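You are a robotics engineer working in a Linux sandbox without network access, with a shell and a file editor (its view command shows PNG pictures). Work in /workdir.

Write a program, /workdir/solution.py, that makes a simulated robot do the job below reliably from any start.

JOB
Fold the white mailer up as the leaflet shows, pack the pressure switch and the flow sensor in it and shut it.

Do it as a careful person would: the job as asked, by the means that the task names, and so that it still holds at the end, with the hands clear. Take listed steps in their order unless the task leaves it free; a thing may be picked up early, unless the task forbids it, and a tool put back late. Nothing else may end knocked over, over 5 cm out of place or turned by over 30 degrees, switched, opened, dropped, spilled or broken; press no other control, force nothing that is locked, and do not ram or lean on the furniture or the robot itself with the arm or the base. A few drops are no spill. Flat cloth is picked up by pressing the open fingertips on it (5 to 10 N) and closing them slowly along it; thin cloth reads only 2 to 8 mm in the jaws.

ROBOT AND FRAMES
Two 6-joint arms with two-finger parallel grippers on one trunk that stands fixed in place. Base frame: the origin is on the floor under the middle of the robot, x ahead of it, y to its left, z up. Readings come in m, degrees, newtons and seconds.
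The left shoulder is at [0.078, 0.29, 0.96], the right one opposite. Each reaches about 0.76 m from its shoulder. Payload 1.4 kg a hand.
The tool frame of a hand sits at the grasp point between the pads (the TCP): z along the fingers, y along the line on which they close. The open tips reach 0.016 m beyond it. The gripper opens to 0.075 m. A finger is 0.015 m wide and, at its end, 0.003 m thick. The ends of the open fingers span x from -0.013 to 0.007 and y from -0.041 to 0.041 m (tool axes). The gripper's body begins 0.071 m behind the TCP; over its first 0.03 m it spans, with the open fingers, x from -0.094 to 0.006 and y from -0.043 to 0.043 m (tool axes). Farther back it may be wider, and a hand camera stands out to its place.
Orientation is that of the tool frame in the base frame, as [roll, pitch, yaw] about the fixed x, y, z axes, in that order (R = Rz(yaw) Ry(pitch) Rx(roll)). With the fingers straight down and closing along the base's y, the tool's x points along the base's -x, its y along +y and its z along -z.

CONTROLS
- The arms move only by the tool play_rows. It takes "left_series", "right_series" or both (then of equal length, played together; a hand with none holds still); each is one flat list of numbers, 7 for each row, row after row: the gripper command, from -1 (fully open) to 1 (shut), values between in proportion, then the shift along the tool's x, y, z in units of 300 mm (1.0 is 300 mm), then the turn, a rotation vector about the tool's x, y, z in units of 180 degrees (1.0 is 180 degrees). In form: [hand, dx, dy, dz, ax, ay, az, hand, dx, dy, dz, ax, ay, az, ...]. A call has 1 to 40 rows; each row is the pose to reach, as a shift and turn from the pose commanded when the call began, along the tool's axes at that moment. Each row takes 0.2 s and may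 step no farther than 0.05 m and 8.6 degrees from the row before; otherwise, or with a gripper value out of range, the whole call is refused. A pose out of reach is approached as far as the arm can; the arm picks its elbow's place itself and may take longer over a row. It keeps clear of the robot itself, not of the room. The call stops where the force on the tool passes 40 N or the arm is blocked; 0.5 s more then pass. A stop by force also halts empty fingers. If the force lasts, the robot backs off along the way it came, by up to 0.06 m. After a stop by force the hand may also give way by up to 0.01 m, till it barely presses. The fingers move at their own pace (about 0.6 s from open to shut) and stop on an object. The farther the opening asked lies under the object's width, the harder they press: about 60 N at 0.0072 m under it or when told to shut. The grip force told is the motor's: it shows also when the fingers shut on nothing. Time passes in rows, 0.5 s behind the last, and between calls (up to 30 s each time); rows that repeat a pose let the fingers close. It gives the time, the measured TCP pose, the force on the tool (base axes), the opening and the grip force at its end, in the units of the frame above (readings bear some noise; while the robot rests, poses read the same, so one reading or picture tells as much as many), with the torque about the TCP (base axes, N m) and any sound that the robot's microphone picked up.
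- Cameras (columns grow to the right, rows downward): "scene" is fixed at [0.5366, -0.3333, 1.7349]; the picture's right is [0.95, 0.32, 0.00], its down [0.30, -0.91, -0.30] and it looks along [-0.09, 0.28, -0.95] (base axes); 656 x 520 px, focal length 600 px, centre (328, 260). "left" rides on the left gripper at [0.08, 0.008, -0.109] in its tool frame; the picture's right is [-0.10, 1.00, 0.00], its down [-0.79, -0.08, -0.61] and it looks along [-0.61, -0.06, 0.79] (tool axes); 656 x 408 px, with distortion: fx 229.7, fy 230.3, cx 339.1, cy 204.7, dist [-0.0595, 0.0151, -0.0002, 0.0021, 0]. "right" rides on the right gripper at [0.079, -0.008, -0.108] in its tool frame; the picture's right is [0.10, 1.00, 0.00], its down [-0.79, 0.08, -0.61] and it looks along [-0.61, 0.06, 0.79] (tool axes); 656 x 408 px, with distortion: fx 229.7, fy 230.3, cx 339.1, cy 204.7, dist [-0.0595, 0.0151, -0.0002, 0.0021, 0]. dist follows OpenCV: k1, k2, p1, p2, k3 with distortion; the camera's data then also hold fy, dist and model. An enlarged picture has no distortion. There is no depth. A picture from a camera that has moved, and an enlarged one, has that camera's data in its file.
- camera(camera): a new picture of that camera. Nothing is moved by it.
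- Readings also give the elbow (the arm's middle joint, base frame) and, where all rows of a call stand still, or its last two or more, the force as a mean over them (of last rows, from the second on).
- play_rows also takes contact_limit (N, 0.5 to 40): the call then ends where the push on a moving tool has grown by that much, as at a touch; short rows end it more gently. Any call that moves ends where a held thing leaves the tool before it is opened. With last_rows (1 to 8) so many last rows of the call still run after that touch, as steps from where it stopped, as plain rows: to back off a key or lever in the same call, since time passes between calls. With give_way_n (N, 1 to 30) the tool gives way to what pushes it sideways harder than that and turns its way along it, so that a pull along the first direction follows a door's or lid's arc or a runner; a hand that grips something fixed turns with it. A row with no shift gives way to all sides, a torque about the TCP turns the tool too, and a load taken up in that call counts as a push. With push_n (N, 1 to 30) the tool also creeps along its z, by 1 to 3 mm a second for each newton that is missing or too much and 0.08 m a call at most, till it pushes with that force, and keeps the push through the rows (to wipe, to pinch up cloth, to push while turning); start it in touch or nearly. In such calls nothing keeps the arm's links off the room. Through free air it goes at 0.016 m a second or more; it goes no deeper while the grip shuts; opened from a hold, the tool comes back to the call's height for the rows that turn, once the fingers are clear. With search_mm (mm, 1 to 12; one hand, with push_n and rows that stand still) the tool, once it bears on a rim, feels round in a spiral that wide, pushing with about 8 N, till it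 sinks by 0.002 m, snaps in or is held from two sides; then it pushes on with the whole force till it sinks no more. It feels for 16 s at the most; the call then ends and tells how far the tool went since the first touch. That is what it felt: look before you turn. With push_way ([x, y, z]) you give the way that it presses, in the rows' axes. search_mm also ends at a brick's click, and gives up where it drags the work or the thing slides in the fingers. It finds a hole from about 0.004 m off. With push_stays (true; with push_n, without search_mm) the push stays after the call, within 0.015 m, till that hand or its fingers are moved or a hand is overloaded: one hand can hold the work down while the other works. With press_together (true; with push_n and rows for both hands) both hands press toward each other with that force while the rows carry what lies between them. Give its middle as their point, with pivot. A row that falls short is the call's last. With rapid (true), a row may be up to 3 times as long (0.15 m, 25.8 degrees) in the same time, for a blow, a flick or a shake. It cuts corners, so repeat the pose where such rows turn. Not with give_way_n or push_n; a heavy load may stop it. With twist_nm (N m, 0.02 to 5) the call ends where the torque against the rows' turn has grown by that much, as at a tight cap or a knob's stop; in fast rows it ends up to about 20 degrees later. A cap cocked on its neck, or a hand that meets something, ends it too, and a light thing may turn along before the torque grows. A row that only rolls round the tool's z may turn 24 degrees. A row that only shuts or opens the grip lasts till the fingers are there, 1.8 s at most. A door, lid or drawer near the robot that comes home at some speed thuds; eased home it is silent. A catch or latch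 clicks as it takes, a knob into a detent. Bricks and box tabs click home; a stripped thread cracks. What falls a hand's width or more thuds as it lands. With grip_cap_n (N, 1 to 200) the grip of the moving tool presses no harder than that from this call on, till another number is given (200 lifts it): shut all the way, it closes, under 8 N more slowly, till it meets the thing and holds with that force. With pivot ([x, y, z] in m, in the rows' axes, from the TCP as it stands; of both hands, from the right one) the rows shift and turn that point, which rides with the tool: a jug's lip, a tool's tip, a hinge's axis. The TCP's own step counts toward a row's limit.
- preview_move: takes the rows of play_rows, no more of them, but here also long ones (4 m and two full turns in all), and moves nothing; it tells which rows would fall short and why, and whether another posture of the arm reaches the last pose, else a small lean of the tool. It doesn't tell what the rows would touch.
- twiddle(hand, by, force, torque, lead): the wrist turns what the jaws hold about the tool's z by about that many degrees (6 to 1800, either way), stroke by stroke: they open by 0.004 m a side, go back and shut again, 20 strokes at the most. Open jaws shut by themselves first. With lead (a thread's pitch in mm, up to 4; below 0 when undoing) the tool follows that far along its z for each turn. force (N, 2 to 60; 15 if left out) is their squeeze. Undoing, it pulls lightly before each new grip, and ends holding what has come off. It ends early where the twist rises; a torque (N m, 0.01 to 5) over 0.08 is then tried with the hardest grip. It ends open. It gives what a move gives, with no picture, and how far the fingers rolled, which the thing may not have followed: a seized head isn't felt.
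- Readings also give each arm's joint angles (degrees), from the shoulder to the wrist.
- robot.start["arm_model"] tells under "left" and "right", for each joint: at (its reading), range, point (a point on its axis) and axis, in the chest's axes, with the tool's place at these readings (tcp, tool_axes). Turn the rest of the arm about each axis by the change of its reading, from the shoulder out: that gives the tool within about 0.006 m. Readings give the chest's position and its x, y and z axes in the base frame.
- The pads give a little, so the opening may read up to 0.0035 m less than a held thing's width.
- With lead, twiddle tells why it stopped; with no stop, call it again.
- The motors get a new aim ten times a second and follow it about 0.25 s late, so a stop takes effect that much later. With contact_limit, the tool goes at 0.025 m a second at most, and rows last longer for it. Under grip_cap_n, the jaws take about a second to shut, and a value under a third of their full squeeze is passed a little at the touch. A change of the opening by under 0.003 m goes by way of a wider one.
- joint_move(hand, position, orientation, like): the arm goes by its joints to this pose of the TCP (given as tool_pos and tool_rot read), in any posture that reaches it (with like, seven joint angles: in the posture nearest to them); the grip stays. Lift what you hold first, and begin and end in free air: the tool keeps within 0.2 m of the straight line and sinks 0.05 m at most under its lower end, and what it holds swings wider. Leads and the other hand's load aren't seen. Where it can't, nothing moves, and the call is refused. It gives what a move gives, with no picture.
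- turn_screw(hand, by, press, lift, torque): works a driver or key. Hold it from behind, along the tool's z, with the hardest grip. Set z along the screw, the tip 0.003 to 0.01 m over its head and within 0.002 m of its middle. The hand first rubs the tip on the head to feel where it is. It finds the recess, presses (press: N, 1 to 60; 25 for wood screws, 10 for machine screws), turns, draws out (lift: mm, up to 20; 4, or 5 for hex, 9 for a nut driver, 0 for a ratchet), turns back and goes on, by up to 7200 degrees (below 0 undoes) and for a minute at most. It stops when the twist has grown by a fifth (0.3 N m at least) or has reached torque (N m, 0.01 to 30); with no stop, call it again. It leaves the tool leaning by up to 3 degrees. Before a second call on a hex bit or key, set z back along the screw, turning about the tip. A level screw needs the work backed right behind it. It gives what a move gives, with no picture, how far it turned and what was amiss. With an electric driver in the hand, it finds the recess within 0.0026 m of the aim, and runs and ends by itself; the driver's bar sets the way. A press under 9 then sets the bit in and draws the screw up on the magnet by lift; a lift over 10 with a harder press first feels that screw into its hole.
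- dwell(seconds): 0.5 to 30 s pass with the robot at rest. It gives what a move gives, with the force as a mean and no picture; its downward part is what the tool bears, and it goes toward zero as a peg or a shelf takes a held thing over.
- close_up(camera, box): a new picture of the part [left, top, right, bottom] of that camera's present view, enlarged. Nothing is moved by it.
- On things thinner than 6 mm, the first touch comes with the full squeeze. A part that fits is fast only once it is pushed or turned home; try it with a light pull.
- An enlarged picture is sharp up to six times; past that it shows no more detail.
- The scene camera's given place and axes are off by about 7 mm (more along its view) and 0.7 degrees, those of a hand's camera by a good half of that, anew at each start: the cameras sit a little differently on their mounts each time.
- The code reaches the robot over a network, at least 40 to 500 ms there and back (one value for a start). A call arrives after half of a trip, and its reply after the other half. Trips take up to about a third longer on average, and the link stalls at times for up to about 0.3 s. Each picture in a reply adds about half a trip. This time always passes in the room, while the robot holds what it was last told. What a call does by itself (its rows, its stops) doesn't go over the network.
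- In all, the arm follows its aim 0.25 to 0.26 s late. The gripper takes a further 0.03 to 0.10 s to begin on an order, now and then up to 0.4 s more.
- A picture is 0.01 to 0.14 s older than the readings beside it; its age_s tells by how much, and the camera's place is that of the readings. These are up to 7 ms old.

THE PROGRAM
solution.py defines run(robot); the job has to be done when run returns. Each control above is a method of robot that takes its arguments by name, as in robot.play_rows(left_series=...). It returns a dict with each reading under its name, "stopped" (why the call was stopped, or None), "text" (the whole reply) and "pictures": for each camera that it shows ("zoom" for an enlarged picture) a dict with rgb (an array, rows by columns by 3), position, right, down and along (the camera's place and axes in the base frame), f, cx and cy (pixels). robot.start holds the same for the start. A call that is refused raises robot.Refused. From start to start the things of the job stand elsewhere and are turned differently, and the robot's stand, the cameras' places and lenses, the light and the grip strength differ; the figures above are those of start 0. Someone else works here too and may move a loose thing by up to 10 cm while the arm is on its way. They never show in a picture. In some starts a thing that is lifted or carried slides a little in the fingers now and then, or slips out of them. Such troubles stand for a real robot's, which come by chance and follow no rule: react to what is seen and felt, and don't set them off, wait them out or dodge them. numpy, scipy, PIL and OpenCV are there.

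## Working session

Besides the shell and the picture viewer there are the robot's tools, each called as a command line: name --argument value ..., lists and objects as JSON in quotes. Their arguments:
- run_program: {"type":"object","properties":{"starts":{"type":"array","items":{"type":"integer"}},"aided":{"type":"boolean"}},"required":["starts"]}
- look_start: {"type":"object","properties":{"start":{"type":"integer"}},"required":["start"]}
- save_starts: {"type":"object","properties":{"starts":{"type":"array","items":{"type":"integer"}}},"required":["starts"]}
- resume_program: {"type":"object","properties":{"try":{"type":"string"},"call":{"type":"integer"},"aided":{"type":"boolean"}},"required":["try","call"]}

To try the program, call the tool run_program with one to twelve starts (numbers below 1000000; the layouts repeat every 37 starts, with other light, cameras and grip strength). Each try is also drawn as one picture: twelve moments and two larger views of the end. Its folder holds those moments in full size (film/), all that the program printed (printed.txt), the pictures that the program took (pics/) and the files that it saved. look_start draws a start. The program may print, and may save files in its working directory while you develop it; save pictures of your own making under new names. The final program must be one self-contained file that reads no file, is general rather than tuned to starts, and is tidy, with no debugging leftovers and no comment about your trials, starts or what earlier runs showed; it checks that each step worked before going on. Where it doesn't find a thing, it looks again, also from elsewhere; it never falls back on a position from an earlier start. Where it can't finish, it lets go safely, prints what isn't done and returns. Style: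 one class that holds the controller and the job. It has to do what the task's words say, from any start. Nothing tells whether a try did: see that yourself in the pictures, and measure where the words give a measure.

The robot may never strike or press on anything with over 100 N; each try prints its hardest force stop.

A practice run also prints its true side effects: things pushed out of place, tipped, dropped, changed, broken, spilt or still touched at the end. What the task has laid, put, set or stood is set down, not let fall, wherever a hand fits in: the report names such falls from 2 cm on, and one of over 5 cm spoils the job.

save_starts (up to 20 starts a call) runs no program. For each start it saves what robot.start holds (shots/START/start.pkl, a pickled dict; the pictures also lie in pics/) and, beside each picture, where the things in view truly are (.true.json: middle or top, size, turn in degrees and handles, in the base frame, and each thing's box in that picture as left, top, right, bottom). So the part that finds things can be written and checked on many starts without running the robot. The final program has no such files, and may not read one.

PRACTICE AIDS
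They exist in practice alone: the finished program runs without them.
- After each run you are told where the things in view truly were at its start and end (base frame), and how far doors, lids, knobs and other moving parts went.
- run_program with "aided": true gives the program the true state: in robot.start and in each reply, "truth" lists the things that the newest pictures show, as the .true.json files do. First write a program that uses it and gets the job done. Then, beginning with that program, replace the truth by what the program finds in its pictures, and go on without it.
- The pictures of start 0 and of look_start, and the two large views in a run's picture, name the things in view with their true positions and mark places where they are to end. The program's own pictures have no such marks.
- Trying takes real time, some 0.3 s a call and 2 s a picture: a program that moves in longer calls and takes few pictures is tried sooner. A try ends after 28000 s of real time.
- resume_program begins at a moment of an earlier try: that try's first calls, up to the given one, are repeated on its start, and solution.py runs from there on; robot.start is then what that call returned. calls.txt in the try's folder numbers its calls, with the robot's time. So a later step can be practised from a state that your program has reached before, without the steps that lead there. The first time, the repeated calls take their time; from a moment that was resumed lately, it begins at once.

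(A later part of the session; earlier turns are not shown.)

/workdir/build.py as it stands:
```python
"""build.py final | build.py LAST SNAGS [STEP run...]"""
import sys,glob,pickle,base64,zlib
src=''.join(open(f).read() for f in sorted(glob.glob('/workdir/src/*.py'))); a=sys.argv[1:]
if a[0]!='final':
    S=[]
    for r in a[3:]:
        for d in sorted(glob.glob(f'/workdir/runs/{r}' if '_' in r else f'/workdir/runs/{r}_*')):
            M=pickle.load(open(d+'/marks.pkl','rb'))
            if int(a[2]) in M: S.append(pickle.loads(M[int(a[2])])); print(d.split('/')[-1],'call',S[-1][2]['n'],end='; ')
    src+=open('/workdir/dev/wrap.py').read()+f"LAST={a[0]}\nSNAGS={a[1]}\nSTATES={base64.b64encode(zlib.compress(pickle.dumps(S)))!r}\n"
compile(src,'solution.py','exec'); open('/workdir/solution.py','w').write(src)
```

run_program --starts '[14,28]' --aided true

```text
start 14: the program crashed; ended at 4 s after 3 calls; force stops 0; side effects: none; picture: runs/062_start14/film.png
truly, at the start (base frame, m): white mailer middle [0.365, 0.002, 0.741], turned -73.0 degrees; pressure switch middle [0.685, -0.111, 0.754], turned -123.0 degrees; white mailer inside top [0.369, 0.003, 0.743], turned -73.0 degrees; flow sensor middle [0.755, -0.166, 0.754], turned -133.0 degrees; white mailer left front ear middle [0.26, 0.076, 0.741], turned to -0.0 degrees (shut 90.0, open 0.0); white mailer left outer wall middle [0.332, 0.108, 0.741], turned to -0.0 degrees (shut 90.0, open 0.0); white mailer left wall top middle [0.323, 0.137, 0.741], turned to -0.0 degrees (shut 90.0, open 0.0); white mailer left inner wall middle [0.314, 0.166, 0.741], turned to -0.0 degrees (shut 90.0, open 0.0); white mailer front wall middle [0.29, -0.022, 0.741], turned to 0.0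 degrees (shut 90.0, open 0.0); white mailer left back ear middle [0.408, 0.123, 0.741], turned to 0.0 degrees (shut 90.0, open 0.0); white mailer back wall middle [0.441, 0.025, 0.741], turned to -0.0 degrees (shut 90.0, open 0.0); white mailer right front ear middle [0.322, -0.119, 0.741], turned to -0.0 degrees (shut 90.0, open 0.0); white mailer left lid wing middle [0.487, 0.136, 0.741], turned to 0.0 degrees (shut 90.0, open 0.0); white mailer right outer wall middle [0.398, -0.104, 0.741], turned to -0.0 degrees (shut 90.0, open 0.0); white mailer lid middle [0.514, 0.048, 0.741], turned to -0.0 degrees (shut 90.0, open 0.0); white mailer right back ear middle [0.47, -0.073, 0.741], turned to 0.0 degrees (shut 90.0, open 0.0)
truly, at the end (base frame, m): white mailer middle [0.365, 0.002, 0.741], turned -73.0 degrees; pressure switch middle [0.685, -0.111, 0.754], turned -123.0 degrees; white mailer inside top [0.369, 0.003, 0.743], turned -73.0 degrees; flow sensor middle [0.755, -0.166, 0.754], turned -133.0 degrees; white mailer left inner wall middle [0.314, 0.166, 0.741], turned to -0.0 degrees (shut 90.0, open 0.0); white mailer left wall top middle [0.323, 0.137, 0.741], turned to -0.0 degrees (shut 90.0, open 0.0); white mailer right front ear middle [0.322, -0.119, 0.741], turned to -0.0 degrees (shut 90.0, open 0.0); white mailer right inner wall middle [0.416, -0.162, 0.741], turned to -0.0 degrees (shut 90.0, open 0.0); white mailer left outer wall middle [0.332, 0.108, 0.741], turned to -0.0 degrees (shut 90.0, open 0.0); white mailer right wall top middle [0.407, -0.134, 0.741], turned to -0.0 degrees (shut 90.0, open 0.0); white mailer left front ear middle [0.26, 0.076, 0.741], turned to -0.0 degrees (shut 90.0, open 0.0); white mailer left back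 ear middle [0.408, 0.123, 0.741], turned to 0.0 degrees (shut 90.0, open 0.0); white mailer right outer wall middle [0.398, -0.104, 0.741], turned to -0.0 degrees (shut 90.0, open 0.0); mailer leaflet middle [0.615, 0.336, 0.873], turned -38.0 degrees; white mailer left lid wing middle [0.487, 0.136, 0.741], turned to 0.0 degrees (shut 90.0, open 0.0); white mailer front wall middle [0.29, -0.022, 0.741], turned to 0.0 degrees (shut 90.0, open 0.0)
truly, parts that move: white mailer left front ear turns from 90 (shut) to 0 (open) degrees: -0 at the start, -0 to -0 on the way, -0 at the end; white mailer left outer wall turns from 90 (shut) to 0 (open) degrees: -0 at the start, -0 to -0 on the way, -0 at the end; white mailer left wall top turns from 90 (shut) to 0 (open) degrees: -0 at the start, -0 to -0 on the way, -0 at the end; white mailer left inner wall turns from 90 (shut) to 0 (open) degrees: -0 at the start, -0 to -0 on the way, -0 at the end; white mailer front wall turns from 90 (shut) to 0 (open) degrees: 0 at the start, 0 to 0 on the way, 0 at the end; white mailer left back ear turns from 90 (shut) to 0 (open) degrees: 0 at the start, 0 to 0 on the way, 0 at the end; white mailer back wall turns from 90 (shut) to 0 (open) degrees: -0 at the start, -0 to -0 on the way, -0 at the end; white mailer right front ear turns from 90 (shut) to 0 (open) degrees: -0 at the start, -0 to -0 on the way, -0 at the end
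                ~~~~~~~~~~~~~~^^^^^^
  File "solution.py", line 1023, in read_hand
    rotation = Rotation.from_euler("xyz", self.reading[HANDS[side] + "_tool_rot"], degrees=True).as_matrix()
                                          ~~~~~~~~~~~~^^^^^^^^^^^^^^^^^^^^^^^^^^^
KeyError: 'left_tool_rot'

Traceback (most recent call last):
  File "solution.py", line 1453, in run
    finally: say(f"== end t={p.reading['time_s']:.0f} cpu={time.process_time():.0f}"); pickle.dump(marks,open('marks.pkl','wb')); pickle.dump(looks,open('looks.pkl','wb'))
                             ~~~~~~~~~^^^^^^^^^^
KeyError: 'time_s'

start 28: the program crashed; ended at 5 s after 3 calls; force stops 0; side effects: none; picture: runs/062_start28/film.png
truly, at the start (base frame, m): white mailer middle [0.266, 0.04, 0.741], turned -63.0 degrees; pressure switch middle [0.55, -0.091, 0.754], turned -85.0 degrees; white mailer inside top [0.269, 0.042, 0.743], turned -63.0 degrees; flow sensor middle [0.64, -0.091, 0.754], turned -95.0 degrees; white mailer right inner wall middle [0.344, -0.113, 0.741], turned to -0.0 degrees (shut 90.0, open 0.0); white mailer right wall top middle [0.33, -0.086, 0.741], turned to -0.0 degrees (shut 90.0, open 0.0); white mailer right outer wall middle [0.316, -0.058, 0.741], turned to -0.0 degrees (shut 90.0, open 0.0); white mailer right front ear middle [0.243, -0.086, 0.741], turned to -0.0 degrees (shut 90.0, open 0.0); white mailer right back ear middle [0.381, -0.015, 0.741], turned to 0.0 degrees (shut 90.0, open 0.0); white mailer left outer wall middle [0.215, 0.139, 0.741], turned to -0.0 degrees (shut 90.0, open 0.0); white mailer back wall middle [0.336, 0.076, 0.741], turned to -0.0 degrees (shut 90.0, open 0.0); white mailer left back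 ear middle [0.288, 0.167, 0.741], turned to 0.0 degrees (shut 90.0, open 0.0); white mailer left wall top middle [0.201, 0.167, 0.741], turned to -0.0 degrees (shut 90.0, open 0.0); white mailer front wall middle [0.196, 0.005, 0.741], turned to 0.0 degrees (shut 90.0, open 0.0); white mailer left front ear middle [0.15, 0.096, 0.741], turned to -0.0 degrees (shut 90.0, open 0.0); white mailer left inner wall middle [0.188, 0.193, 0.741], turned to -0.0 degrees (shut 90.0, open 0.0)
truly, at the end (base frame, m): white mailer middle [0.266, 0.04, 0.741], turned -63.0 degrees; pressure switch middle [0.55, -0.091, 0.754], turned -85.0 degrees; white mailer inside top [0.269, 0.042, 0.743], turned -63.0 degrees; flow sensor middle [0.64, -0.091, 0.754], turned -95.0 degrees; white mailer left inner wall middle [0.188, 0.193, 0.741], turned to -0.0 degrees (shut 90.0, open 0.0); white mailer left wall top middle [0.201, 0.167, 0.741], turned to -0.0 degrees (shut 90.0, open 0.0); white mailer left back ear middle [0.288, 0.167, 0.741], turned to 0.0 degrees (shut 90.0, open 0.0); white mailer left lid wing middle [0.364, 0.194, 0.741], turned to 0.0 degrees (shut 90.0, open 0.0); mailer leaflet middle [0.529, 0.409, 0.873], turned -53.0 degrees; white mailer left outer wall middle [0.215, 0.139, 0.741], turned to -0.0 degrees (shut 90.0, open 0.0); white mailer right inner wall middle [0.344, -0.113, 0.741], turned to -0.0 degrees (shut 90.0, open 0.0); white mailer left front ear middle [0.15, 0.096, 0.741], turned to -0.0 degrees (shut 90.0, open 0.0); white mailer right front ear middle [0.243, -0.086, 0.741], turned to -0.0 degrees (shut 90.0, open 0.0); white mailer right wall top middle [0.33, -0.086, 0.741], turned to -0.0 degrees (shut 90.0, open 0.0); white mailer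 lid middle [0.405, 0.112, 0.741], turned to -0.0 degrees (shut 90.0, open 0.0); white mailer back wall middle [0.336, 0.076, 0.741], turned to -0.0 degrees (shut 90.0, open 0.0)
truly, parts that move: white mailer right inner wall turns from 90 (shut) to 0 (open) degrees: -0 at the start, -0 to -0 on the way, -0 at the end; white mailer right wall top turns from 90 (shut) to 0 (open) degrees: -0 at the start, -0 to -0 on the way, -0 at the end; white mailer right outer wall turns from 90 (shut) to 0 (open) degrees: -0 at the start, -0 to -0 on the way, -0 at the end; white mailer right front ear turns from 90 (shut) to 0 (open) degrees: -0 at the start, -0 to -0 on the way, -0 at the end; white mailer right back ear turns from 90 (shut) to 0 (open) degrees: 0 at the start, 0 to 0 on the way, 0 at the end; white mailer left outer wall turns from 90 (shut) to 0 (open) degrees: -0 at the start, -0 to -0 on the way, -0 at the end; white mailer back wall turns from 90 (shut) to 0 (open) degrees: -0 at the start, -0 to -0 on the way, -0 at the end; white mailer left back ear turns from 90 (shut) to 0 (open) degrees: 0 at the start, 0 to 0 on the way, 0 at the end
                ~~~~~~~~~~~~~~^^^^^^
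  File "solution.py", line 1023, in read_hand
    rotation = Rotation.from_euler("xyz", self.reading[HANDS[side] + "_tool_rot"], degrees=True).as_matrix()
                                          ~~~~~~~~~~~~^^^^^^^^^^^^^^^^^^^^^^^^^^^
KeyError: 'left_tool_rot'

Traceback (most recent call last):
  File "solution.py", line 1453, in run
    finally: say(f"== end t={p.reading['time_s']:.0f} cpu={time.process_time():.0f}"); pickle.dump(marks,open('marks.pkl','wb')); pickle.dump(looks,open('looks.pkl','wb'))
                             ~~~~~~~~~^^^^^^^^^^
KeyError: 'time_s'
```

```bash
cd /workdir; tail -n 30 runs/062*/out.txt
```

```text
==> runs/062_start14/out.txt <==
== 0 find the mailer t=0 cpu=0
Traceback (most recent call last):
  File "solution.py", line 1450, in run
    try: p.do_job()
         ~~~~~~~~^^
  File "solution.py", line 1356, in do_job
    step()
    ~~~~^^
  File "solution.py", line 1442, in w
    try: step()
         ~~~~^^
  File "solution.py", line 1303, in survey
    shots = self.blank_in(self.shot(SCENE), 360)
                          ~~~~~~~~~^^^^^^^
  File "solution.py", line 1226, in shot
    balls = np.vstack([np.column_stack([self.balls(side), BALL_RADII]) for side in HANDS])
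                                        ~~~~~~~~~~^^^^^^
  File "solution.py", line 1033, in balls
    return hull(side, solve(side, self.hand(side)), self.opening(side))
                                  ~~~~~~~~~^^^^^^
  File "solution.py", line 1027, in hand
    return true_hand(side, solve(side, self.read_hand(side)), self.faults[side])
                                       ~~~~~~~~~~~~~~^^^^^^
  File "solution.py", line 1023, in read_hand
    rotation = Rotation.from_euler("xyz", self.reading[HANDS[side] + "_tool_rot"], degrees=True).as_matrix()
                                          ~~~~~~~~~~~~^^^^^^^^^^^^^^^^^^^^^^^^^^^
KeyError: 'left_tool_rot'


==> runs/062_start28/out.txt <==
== 0 find the mailer t=0 cpu=0
Traceback (most recent call last):
  File "solution.py", line 1450, in run
    try: p.do_job()
         ~~~~~~~~^^
  File "solution.py", line 1356, in do_job
    step()
    ~~~~^^
  File "solution.py", line 1442, in w
    try: step()
         ~~~~^^
  File "solution.py", line 1303, in survey
    shots = self.blank_in(self.shot(SCENE), 360)
                          ~~~~~~~~~^^^^^^^
  File "solution.py", line 1226, in shot
    balls = np.vstack([np.column_stack([self.balls(side), BALL_RADII]) for side in HANDS])
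                                        ~~~~~~~~~~^^^^^^
  File "solution.py", line 1033, in balls
    return hull(side, solve(side, self.hand(side)), self.opening(side))
                                  ~~~~~~~~~^^^^^^
  File "solution.py", line 1027, in hand
    return true_hand(side, solve(side, self.read_hand(side)), self.faults[side])
                                       ~~~~~~~~~~~~~~^^^^^^
  File "solution.py", line 1023, in read_hand
    rotation = Rotation.from_euler("xyz", self.reading[HANDS[side] + "_tool_rot"], degrees=True).as_matrix()
                                          ~~~~~~~~~~~~^^^^^^^^^^^^^^^^^^^^^^^^^^^
KeyError: 'left_tool_rot'
```

```bash
cd /workdir && ls . src dev exp v && wc -l src/* dev/* build.py && cat src/a_geo.py
```

```text
.:
ana.py
build.py
cal1.py
cal2.py
cal3.py
cal4.py
cal5.py
chk.py
clr.py
dev
dry.py
exp
fmap.py
g1.py
geo0.py
lay.py
mk.py
mont.py
ovl.py
pics
reach.py
rect.py
runs
shots
show.sh
solution.py
src
st1.py
start0
t1.py
t2.py
t3.py
t4.py
t5.py
v

dev:
layouts.py
tools.py
wrap.py

exp:
a_geo_old.py
box0.py
e1.py
e10.py
e11.py
e12.py
e13.py
e14.py
e15.py
e16.py
e17.py
e18.py
e19.py
e2.py
e20.py
e21.py
e22_lidclose.py
e3.py
e4.py
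e5.py
e6.py
e7.py
e8.py
e9.py
lib0.py
lib1.py
vis0.py

src:
a_geo.py
b_vis.py
c_find.py
d_acts.py
e_plan.py
f_class.py
g_job.py

v:
a.png
b.png
cal.pkl
cals.pkl
clr.pkl
lay.png
layouts.pkl
leaf0.pkl
leaf1.pkl
leaf10.pkl
leaf11.pkl
leaf12.pkl
leaf13.pkl
leaf14.pkl
leaf15.pkl
leaf16.pkl
leaf17.pkl
leaf18.pkl
leaf19.pkl
leaf2.pkl
leaf20.pkl
leaf21.pkl
leaf22.pkl
leaf23.pkl
leaf24.pkl
leaf25.pkl
leaf26.pkl
leaf27.pkl
leaf28.pkl
leaf29.pkl
leaf3.pkl
leaf30.pkl
leaf31.pkl
leaf32.pkl
leaf33.pkl
leaf34.pkl
leaf35.pkl
leaf36.pkl
leaf4.pkl
leaf5.pkl
leaf6.pkl
leaf7.pkl
leaf8.pkl
leaf9.pkl
m0.png
m1.png
m2.png
m3.png
views.pkl
  329 src/a_geo.py
  184 src/b_vis.py
  140 src/c_find.py
  273 src/d_acts.py
   50 src/e_plan.py
  365 src/f_class.py
   27 src/g_job.py
   15 dev/layouts.py
   56 dev/tools.py
   85 dev/wrap.py
   11 build.py
 1535 total
"""Folds the white mailer, packs the pressure switch and the flow sensor in it and shuts it.

Lengths are in mm and angles in degrees. The world frame is the robot's base frame raised to the bench top.
The mailer's frame lies on the bench under the middle of its floor: u to its right, v toward its lid, z up.
"""
import itertools
import re
from collections import namedtuple

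import cv2
import numpy as np
from scipy.ndimage import gaussian_filter1d, map_coordinates
from scipy.optimize import least_squares
from scipy.spatial import ConvexHull, cKDTree
from scipy.spatial.transform import Rotation

inv, norm = np.linalg.inv, np.linalg.norm
X, Y, Z = np.eye(3)
LEFT, SCENE, RIGHT = -1, 0, 1
HANDS = {LEFT: "left", RIGHT: "right"}
CAMERAS = {**HANDS, SCENE: "scene"}


# ---------------------------------------------------------------- poses

def cos(degrees):
    return np.cos(np.radians(degrees))


def sin(degrees):
    return np.sin(np.radians(degrees))


def atan(y, x):
    return np.degrees(np.arctan2(y, x))


def wrap(degrees):
    return (degrees + 180) % 360 - 180


def unit(v):
    v = np.asarray(v, float)
    return v / np.maximum(norm(v, axis=-1, keepdims=True), 1e-12)


def pose(position=(0, 0, 0), rotation=np.eye(3)):
    position, rotation = np.asarray(position), np.asarray(rotation)
    out = np.zeros(np.broadcast_shapes(position.shape[:-1], rotation.shape[:-2]) + (4, 4))
    out[..., :3, :3], out[..., :3, 3], out[..., 3, 3] = rotation, position, 1
    return out


def turn(axis, degrees, about=(0, 0, 0)):
    """The motion that turns round an axis through a point; degrees may be an array."""
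    a, b, c = axis
    cross = np.array([[0, -c, b], [c, 0, -a], [-b, a, 0]])
    degrees = np.asarray(degrees, float)[..., None, None]
    rotation = np.eye(3) + sin(degrees) * cross + (1 - cos(degrees)) * (cross @ cross)
    return pose(about - rotation @ about, rotation)


def lying(x, y, yaw):
    return pose((x, y, 0)) @ turn(Z, yaw)


def yaw_of(frame):
    return atan(frame[1, 0], frame[0, 0])


def nudge(six):
    """A small motion from three shifts and a rotation vector."""
    return pose(six[:3], Rotation.from_rotvec(six[3:6], degrees=True).as_matrix())


def carry(frame, points):
    """Points given in a frame (or in each of a stack of frames), in the frame's parent."""
    points = np.asarray(points, float)
    if points.ndim == 1:
        return frame[..., :3, :3] @ points + frame[..., :3, 3]
    return points @ np.swapaxes(frame[..., :3, :3], -1, -2) + frame[..., None, :3, 3]


def aim(tip, along, camera_side):
    """The hand's pose with its fingertips at a point, its fingers along a direction and its camera to one side."""
    z = unit(along)
    x = unit(camera_side - z * (z @ camera_side))
    return pose(tip, np.column_stack([x, np.cross(z, x), z]))


def leaning(heading, lean):
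    """The direction that leans from straight down toward a heading."""
    return np.array([cos(heading) * sin(lean), sin(heading) * sin(lean), -cos(lean)])


def apart(a, b):
    """Distance and angle between poses."""
    trace = (a[..., :3, :3] * b[..., :3, :3]).sum((-1, -2))
    return norm(a[..., :3, 3] - b[..., :3, 3], axis=-1), np.degrees(np.arccos(np.clip((trace - 1) / 2, -1, 1)))


def between(a, b, shares):
    shares = np.asarray(shares)[:, None]
    twist = Rotation.from_matrix(a[:3, :3].T @ b[:3, :3]).as_rotvec()
    return pose(a[:3, 3] + shares * (b[:3, 3] - a[:3, 3]), a[:3, :3] @ Rotation.from_rotvec(shares * twist).as_matrix())


# ---------------------------------------------------------------- the arms
# A hand's pose is that of its tool frame moved out to the fingertips.

BENCH = 740.0
TIP = 16.0
JAWS = 75.0
SHOULDER_X, SHOULDER_Y, SHOULDER_Z = 60.0, 300.0, 960.0 - BENCH
UPPER_ARM, FOREARM, FOREARM_RISE, WRIST, PALM, PALM_OFFSET = 264.0, 245.0, 60.0, 74.0, 166.3 + TIP, 43.9
JOINT_RANGE = np.array([[-148, 173], [-88, 118], [2, 175], [-88, 88], [2, 178], [-118, 118]], float)
JOINT_ZERO = np.array([0, 0, 90, 0, 90, 0], float)
JOINT_STIFFNESS = np.array([330, 330, 330, 15, 16, 11]) * 1e3 * np.pi / 180
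PARKED = np.array([-25, -15, 125, 60, 90, 0], float)


def chain(side, joints):
    """The hand's pose, and a point and the direction of each joint's axis, for one or many sets of joint angles."""
    top = SHOULDER_Z + UPPER_ARM + FOREARM_RISE
    points = np.array([[0, 0, SHOULDER_Z], [20, 0, SHOULDER_Z], [20, 0, SHOULDER_Z + UPPER_ARM], [20 + FOREARM, 0, top],
                       [20 + FOREARM + WRIST, 0, top], [55 + FOREARM + WRIST, 0, top]]) + (SHOULDER_X, -side * SHOULDER_Y, 0)
    axes = np.array([side * Z, Y, Y, Y, -side * Z, side * X])
    link, moved_points, moved_axes = np.eye(4), [], []
    for point, axis, angle in zip(points, axes, np.moveaxis(joints - JOINT_ZERO, -1, 0)):
        link = link @ turn(axis, angle, point)
        moved_points.append(carry(link, point))
        moved_axes.append(link[..., :3, :3] @ axis)
    hand = link @ pose(points[4] + (PALM, 0, -PALM_OFFSET), np.column_stack([-Z, Y, X]))
    return hand, np.stack(moved_points, -2), np.stack(moved_axes, -2)


def solve(side, hand):
    """Joint angles for one or many poses of the hand. Out of reach, the elbow's angle falls below its range."""
    wrist = carry(hand, (-PALM_OFFSET, 0, -PALM)) - (SHOULDER_X, -side * SHOULDER_Y, SHOULDER_Z)
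    pan = atan(wrist[..., 1], wrist[..., 0])
    local = turn(Z, -pan) @ hand
    pitch = atan(-local[..., 2, 2], local[..., 0, 2])
    swing = np.degrees(np.arcsin(np.clip(local[..., 1, 2], -1, 1)))
    roll = atan(local[..., 1, 0], local[..., 1, 1])
    out = norm(wrist[..., :2], axis=-1) - 20 - WRIST * cos(pitch)
    up = wrist[..., 2] + WRIST * sin(pitch)
    lower = np.hypot(FOREARM, FOREARM_RISE)
    stretch = (out ** 2 + up ** 2 - UPPER_ARM ** 2 - lower ** 2) / (2 * UPPER_ARM * lower)
    bend = np.degrees(np.arccos(np.clip(stretch, -1, 1)))
    shoulder = atan(out, up) - atan(lower * sin(bend), UPPER_ARM + lower * cos(bend))
    elbow = bend + atan(FOREARM_RISE, FOREARM)
    return np.stack([side * pan, shoulder, np.where(stretch < 1, elbow, 100 * (1 - stretch)),
                     pitch - shoulder - elbow + 90, 90 - side * swing, side * roll], -1)


# What the readings don't tell of an arm: six joint offsets, its camera's seat (shift, turn) and its shoulder's shift.
# Of the scene camera: its seat.
ARM_SPREAD = np.array([.3, .3, .3, 3, 3, 3, 3, 3, 3, .3, .3, .3, 4, 4, 10])
FAULT_SPREAD = {LEFT: ARM_SPREAD, RIGHT: ARM_SPREAD, SCENE: np.array([7, 7, 15, .6, .6, .6])}
SHOULDER_PITCH = 1.2


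def sag(side, joints):
    """How far the joints stand beyond their readings under the weight of the wrist and the hand."""
    hand, points, axes = chain(side, joints)
    masses = np.stack([points[..., 4, :], points[..., 5, :], carry(hand, (-44, 0, -111))], -2)
    levers = np.einsum("m,...jmi->...ji", (0.47, 0.4, 0.7), masses[..., None, :, :] - points[..., None, :])
    moments = (np.cross(levers, -9.81e-3 * Z) * axes).sum(-1)
    return moments * (0, 0, 0, 0.48, 1.25, 0) + (0, SHOULDER_PITCH, 0, 0, 0, 0)


def shoulder_seat(faults):
    return pose(faults[12:]) @ turn(Y, -SHOULDER_PITCH, (SHOULDER_X, 0, SHOULDER_Z - 41))


def true_hand(side, joints, faults):
    """Where the hand is when its joints read so."""
    return shoulder_seat(faults) @ chain(side, joints + faults[:6] + sag(side, joints))[0]


def true_joints(side, hand, faults):
    """What the joints read when the hand is there."""
    joints = solve(side, inv(shoulder_seat(faults)) @ hand) - faults[:6]
    return joints - sag(side, joints - sag(side, joints))


def strain(side, joints, pushes):
    """How far the soft joints must be led on for the fingertips to exert these forces and moments (N, N mm)."""
    hand, points, axes = chain(side, joints)
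    levers = np.concatenate([np.cross(axes, hand[..., None, :3, 3] - points), axes], -1)
    return (levers @ pushes[..., None])[..., 0] / JOINT_STIFFNESS


def beads(a, b, radius, count):
    return np.column_stack([np.linspace(a, b, count), np.full(count, radius)])


FINGER_BALLS = np.vstack([[(0, 0, -5, 7), (-4, 0, -16, 10), (-6, 0, -29, 12), (-8, 3, -45, 15), (-10, 9, -62, 17), (-10, 13, -78, 17)],
                          beads((-20, 0, -36), (-84, 4, -74), 12, 5), beads((-32, 6, -66), (-58, 6, -78), 16, 2)])
PALM_BALLS = np.vstack([beads((x, -33, -95), (x, 33, -95), 12, 5) for x in (-86, -65, -44, -24, -4)]
                       + [beads((-44, 0, -126), (-44, 0, -186), 30, 4), beads((-20, 0, -142), (70, 0, -142), 8, 7),
                          [(86, 0, -138, 20)]])
FINGERS = 2 * len(FINGER_BALLS)
BALL_RADII = np.r_[FINGER_BALLS[:, 3], FINGER_BALLS[:, 3], PALM_BALLS[:, 3], [30] * 6, [35] * 10, [40] * 4]


def hull(side, joints, opening=0):
    """Middles of the balls (of BALL_RADII) that stand for an arm's bulk; the fingers come first."""
    hand, points, axes = chain(side, joints)
    shoulder, elbow, wrist, swivel = (points[..., i, :] for i in (1, 2, 3, 4))
    motor, across = -side * axes[..., 4, :], axes[..., 3, :]
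    rods = ((swivel + 30 * motor, swivel + 75 * motor, 3), (swivel + 50 * motor, wrist, 3),
            (wrist - 15 * across, wrist + 15 * across, 2), (wrist, elbow, 8), ((shoulder + elbow) / 2, elbow, 4))
    finger = FINGER_BALLS[:, :3] + np.asarray(opening)[..., None, None] / 2 * Y
    return np.concatenate([carry(hand, part) for part in (finger, finger * (1, -1, 1), PALM_BALLS[:, :3])]
                          + [np.linspace(a, b, n, axis=-2) for a, b, n in rods], -2)


def joint_room(joints):
    """Degrees left to the nearest end of a joint's range; a nearly straight elbow counts as an end."""
    return np.minimum(joints - JOINT_RANGE[:, 0] - (0, 0, 22, 0, 10, 0), JOINT_RANGE[:, 1] - joints - (0, 0, 10, 0, 10, 0))


# ---------------------------------------------------------------- the mailer
# A shape is a dict: where the floor lies (the keys of PLACE) and each panel's angle at its crease. What is left out is 0.

Panel = namedtuple("Panel", "parent hinge axis outline")
CARD = 3.0


def cut_panels():
    """The blank as it lies flat. Panels that come in pairs are named (kind, side)."""
    def both(half):
        return half + [(-u, v) for u, v in half[::-1] if u]

    ear = [(80, 54.7), (123, 54.7), (126.8, 58.8), (126.8, 88.6), (102, 103.2), (80, 104.8)]
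    cut = {"floor": (None, (0, 0), X, both([(83.3, -51.5), (83.3, 51.5)])),
           "front": ("floor", (0, -51.5), -X, both([(0, -95.6), (5.5, -97), (9.3, -101), (10.9, -106.6), (80, -106.6), (80, -51.5)])),
           "back": ("floor", (0, 51.5), X, both([(80, 51.5), (80, 106.6)])),
           "lid": ("back", (0, 106.6), X, both([(72.1, 106.6), (72.1, 206.1)])),
           "tuck": ("lid", (0, 206.1), X, both([(67, 206.1), (67, 235), (65.5, 242.3), (61.3, 248.5), (55, 252.7), (48, 254.2)]))}
    for side in HANDS:
        pairs = {"front ear": ("front", [(u, -v) for u, v in ear[::-1]]),
                 "back ear": ("back", ear),
                 "outer": ("floor", [(83.3, -51.5), (88, -53.1), (138.4, -53.1), (138.4, 53.1), (88, 53.1), (83.3, 51.5)]),
                 "top": (("outer", side), [(138.4, -49), (145.1, -48.7), (145.1, 48.7), (138.4, 49)]),
                 "inner": (("top", side), [(145.1, -48.7), (197.3, -45.8), (197.3, -9.8), (200.3, -7.8), (200.3, 7.8),
                                           (197.3, 9.8), (197.3, 45.8), (145.1, 48.7)]),
                 "wing": ("lid", [(72.1, 108.8), (79, 110), (87, 114), (95, 120.5), (103, 129.5), (110, 139.5),
                                  (117.3, 151.3), (117.3, 183.3), (72.1, 199)])}
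        for kind, (parent, outline) in pairs.items():
            cut[kind, side] = (parent, (side * outline[0][0], 0), -side * Y, [(side * u, v) for u, v in outline][::side])
    return {name: Panel(parent, np.r_[hinge, CARD / 2], axis, np.column_stack([outline, np.full(len(outline), CARD / 2)]))
            for name, (parent, hinge, axis, outline) in cut.items()}


PANELS = cut_panels()
NAMES = list(PANELS)
PLACE = ("x", "y", "yaw", "z", "tip", "roll")


def folded(name, shape):
    """The motion that takes a panel from the flat blank to where the creases' angles put it."""
    panel = PANELS[name]
    if panel.parent is None:
        return np.eye(4)
    return folded(panel.parent, shape) @ turn(panel.axis, shape.get(name, 0), panel.hinge)


def tipped(degrees):
    """The mailer raised at its back, resting on its front crease."""
    return turn(X, degrees, (0, -51.5, 0))


def floor_frame(shape):
    x, y, yaw, z, tip, roll = (shape.get(key, 0) for key in PLACE)
    return pose(z * Z) @ lying(x, y, yaw) @ tipped(tip) @ turn(Y, roll)


def panel_frames(shape):
    frames = {"floor": floor_frame(shape)}
    for name in NAMES[1:]:
        parent, hinge, axis, _ = PANELS[name]
        frames[name] = frames[parent] @ turn(axis, shape[name], hinge) if shape.get(name) else frames[parent]
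    return np.array(list(frames.values()))


def on_panels(frames, panels, points, is_point=1):
    """Points (or directions) of the flat blank, each moved with the panel of that number."""
    return np.einsum("nij,nj->ni", frames[panels, :3, :3], points) + is_point * frames[panels, :3, 3]


def panel_chart():
    chart = np.full((2400, 2400), -1, np.int16)
    for number, panel in enumerate(PANELS.values()):
        cv2.fillPoly(chart, [np.round(panel.outline[:, 1::-1] * 4 + 1200).astype(np.int32)], number)
    return chart


PANEL_CHART = panel_chart()


def panel_at(points):
    """The number of the panel at points of the flat blank, or -1."""
    cells = np.clip(points[..., :2] * 4 + 1200.5, 0, 2399).astype(int)
    return PANEL_CHART[cells[..., 0], cells[..., 1]]


def rim_samples(step=5.0):
    """Points along all cuts and creases: place, outward direction, panel, and the panel beyond the crease or -1."""
    samples = []
    for number, panel in enumerate(PANELS.values()):
        for a, b in zip(panel.outline, np.roll(panel.outline, -1, 0)):
            count, outward = int(round(norm(b - a) / step)), np.cross(unit(b - a), Z)
            for point in a + np.outer(np.arange(count) + 0.5, b - a) / count:
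                beyond = panel_at(point + 0.6 * outward)
                if beyond < number:
                    samples.append((point, outward, number, beyond))
    return [np.array(column) for column in zip(*samples)]


RIM, RIM_OUTWARD, RIM_PANEL, RIM_BEYOND = rim_samples()
SHEET = np.array([p for p in itertools.product(np.arange(-196, 200, 8.), np.arange(-104, 254, 8.), [CARD / 2])
                  if panel_at(np.array(p)) >= 0])


def card_points(shape):
    """Points all over the mailer."""
    return on_panels(panel_frames(shape), np.r_[RIM_PANEL, panel_at(SHEET)], np.vstack([RIM, SHEET]))
```

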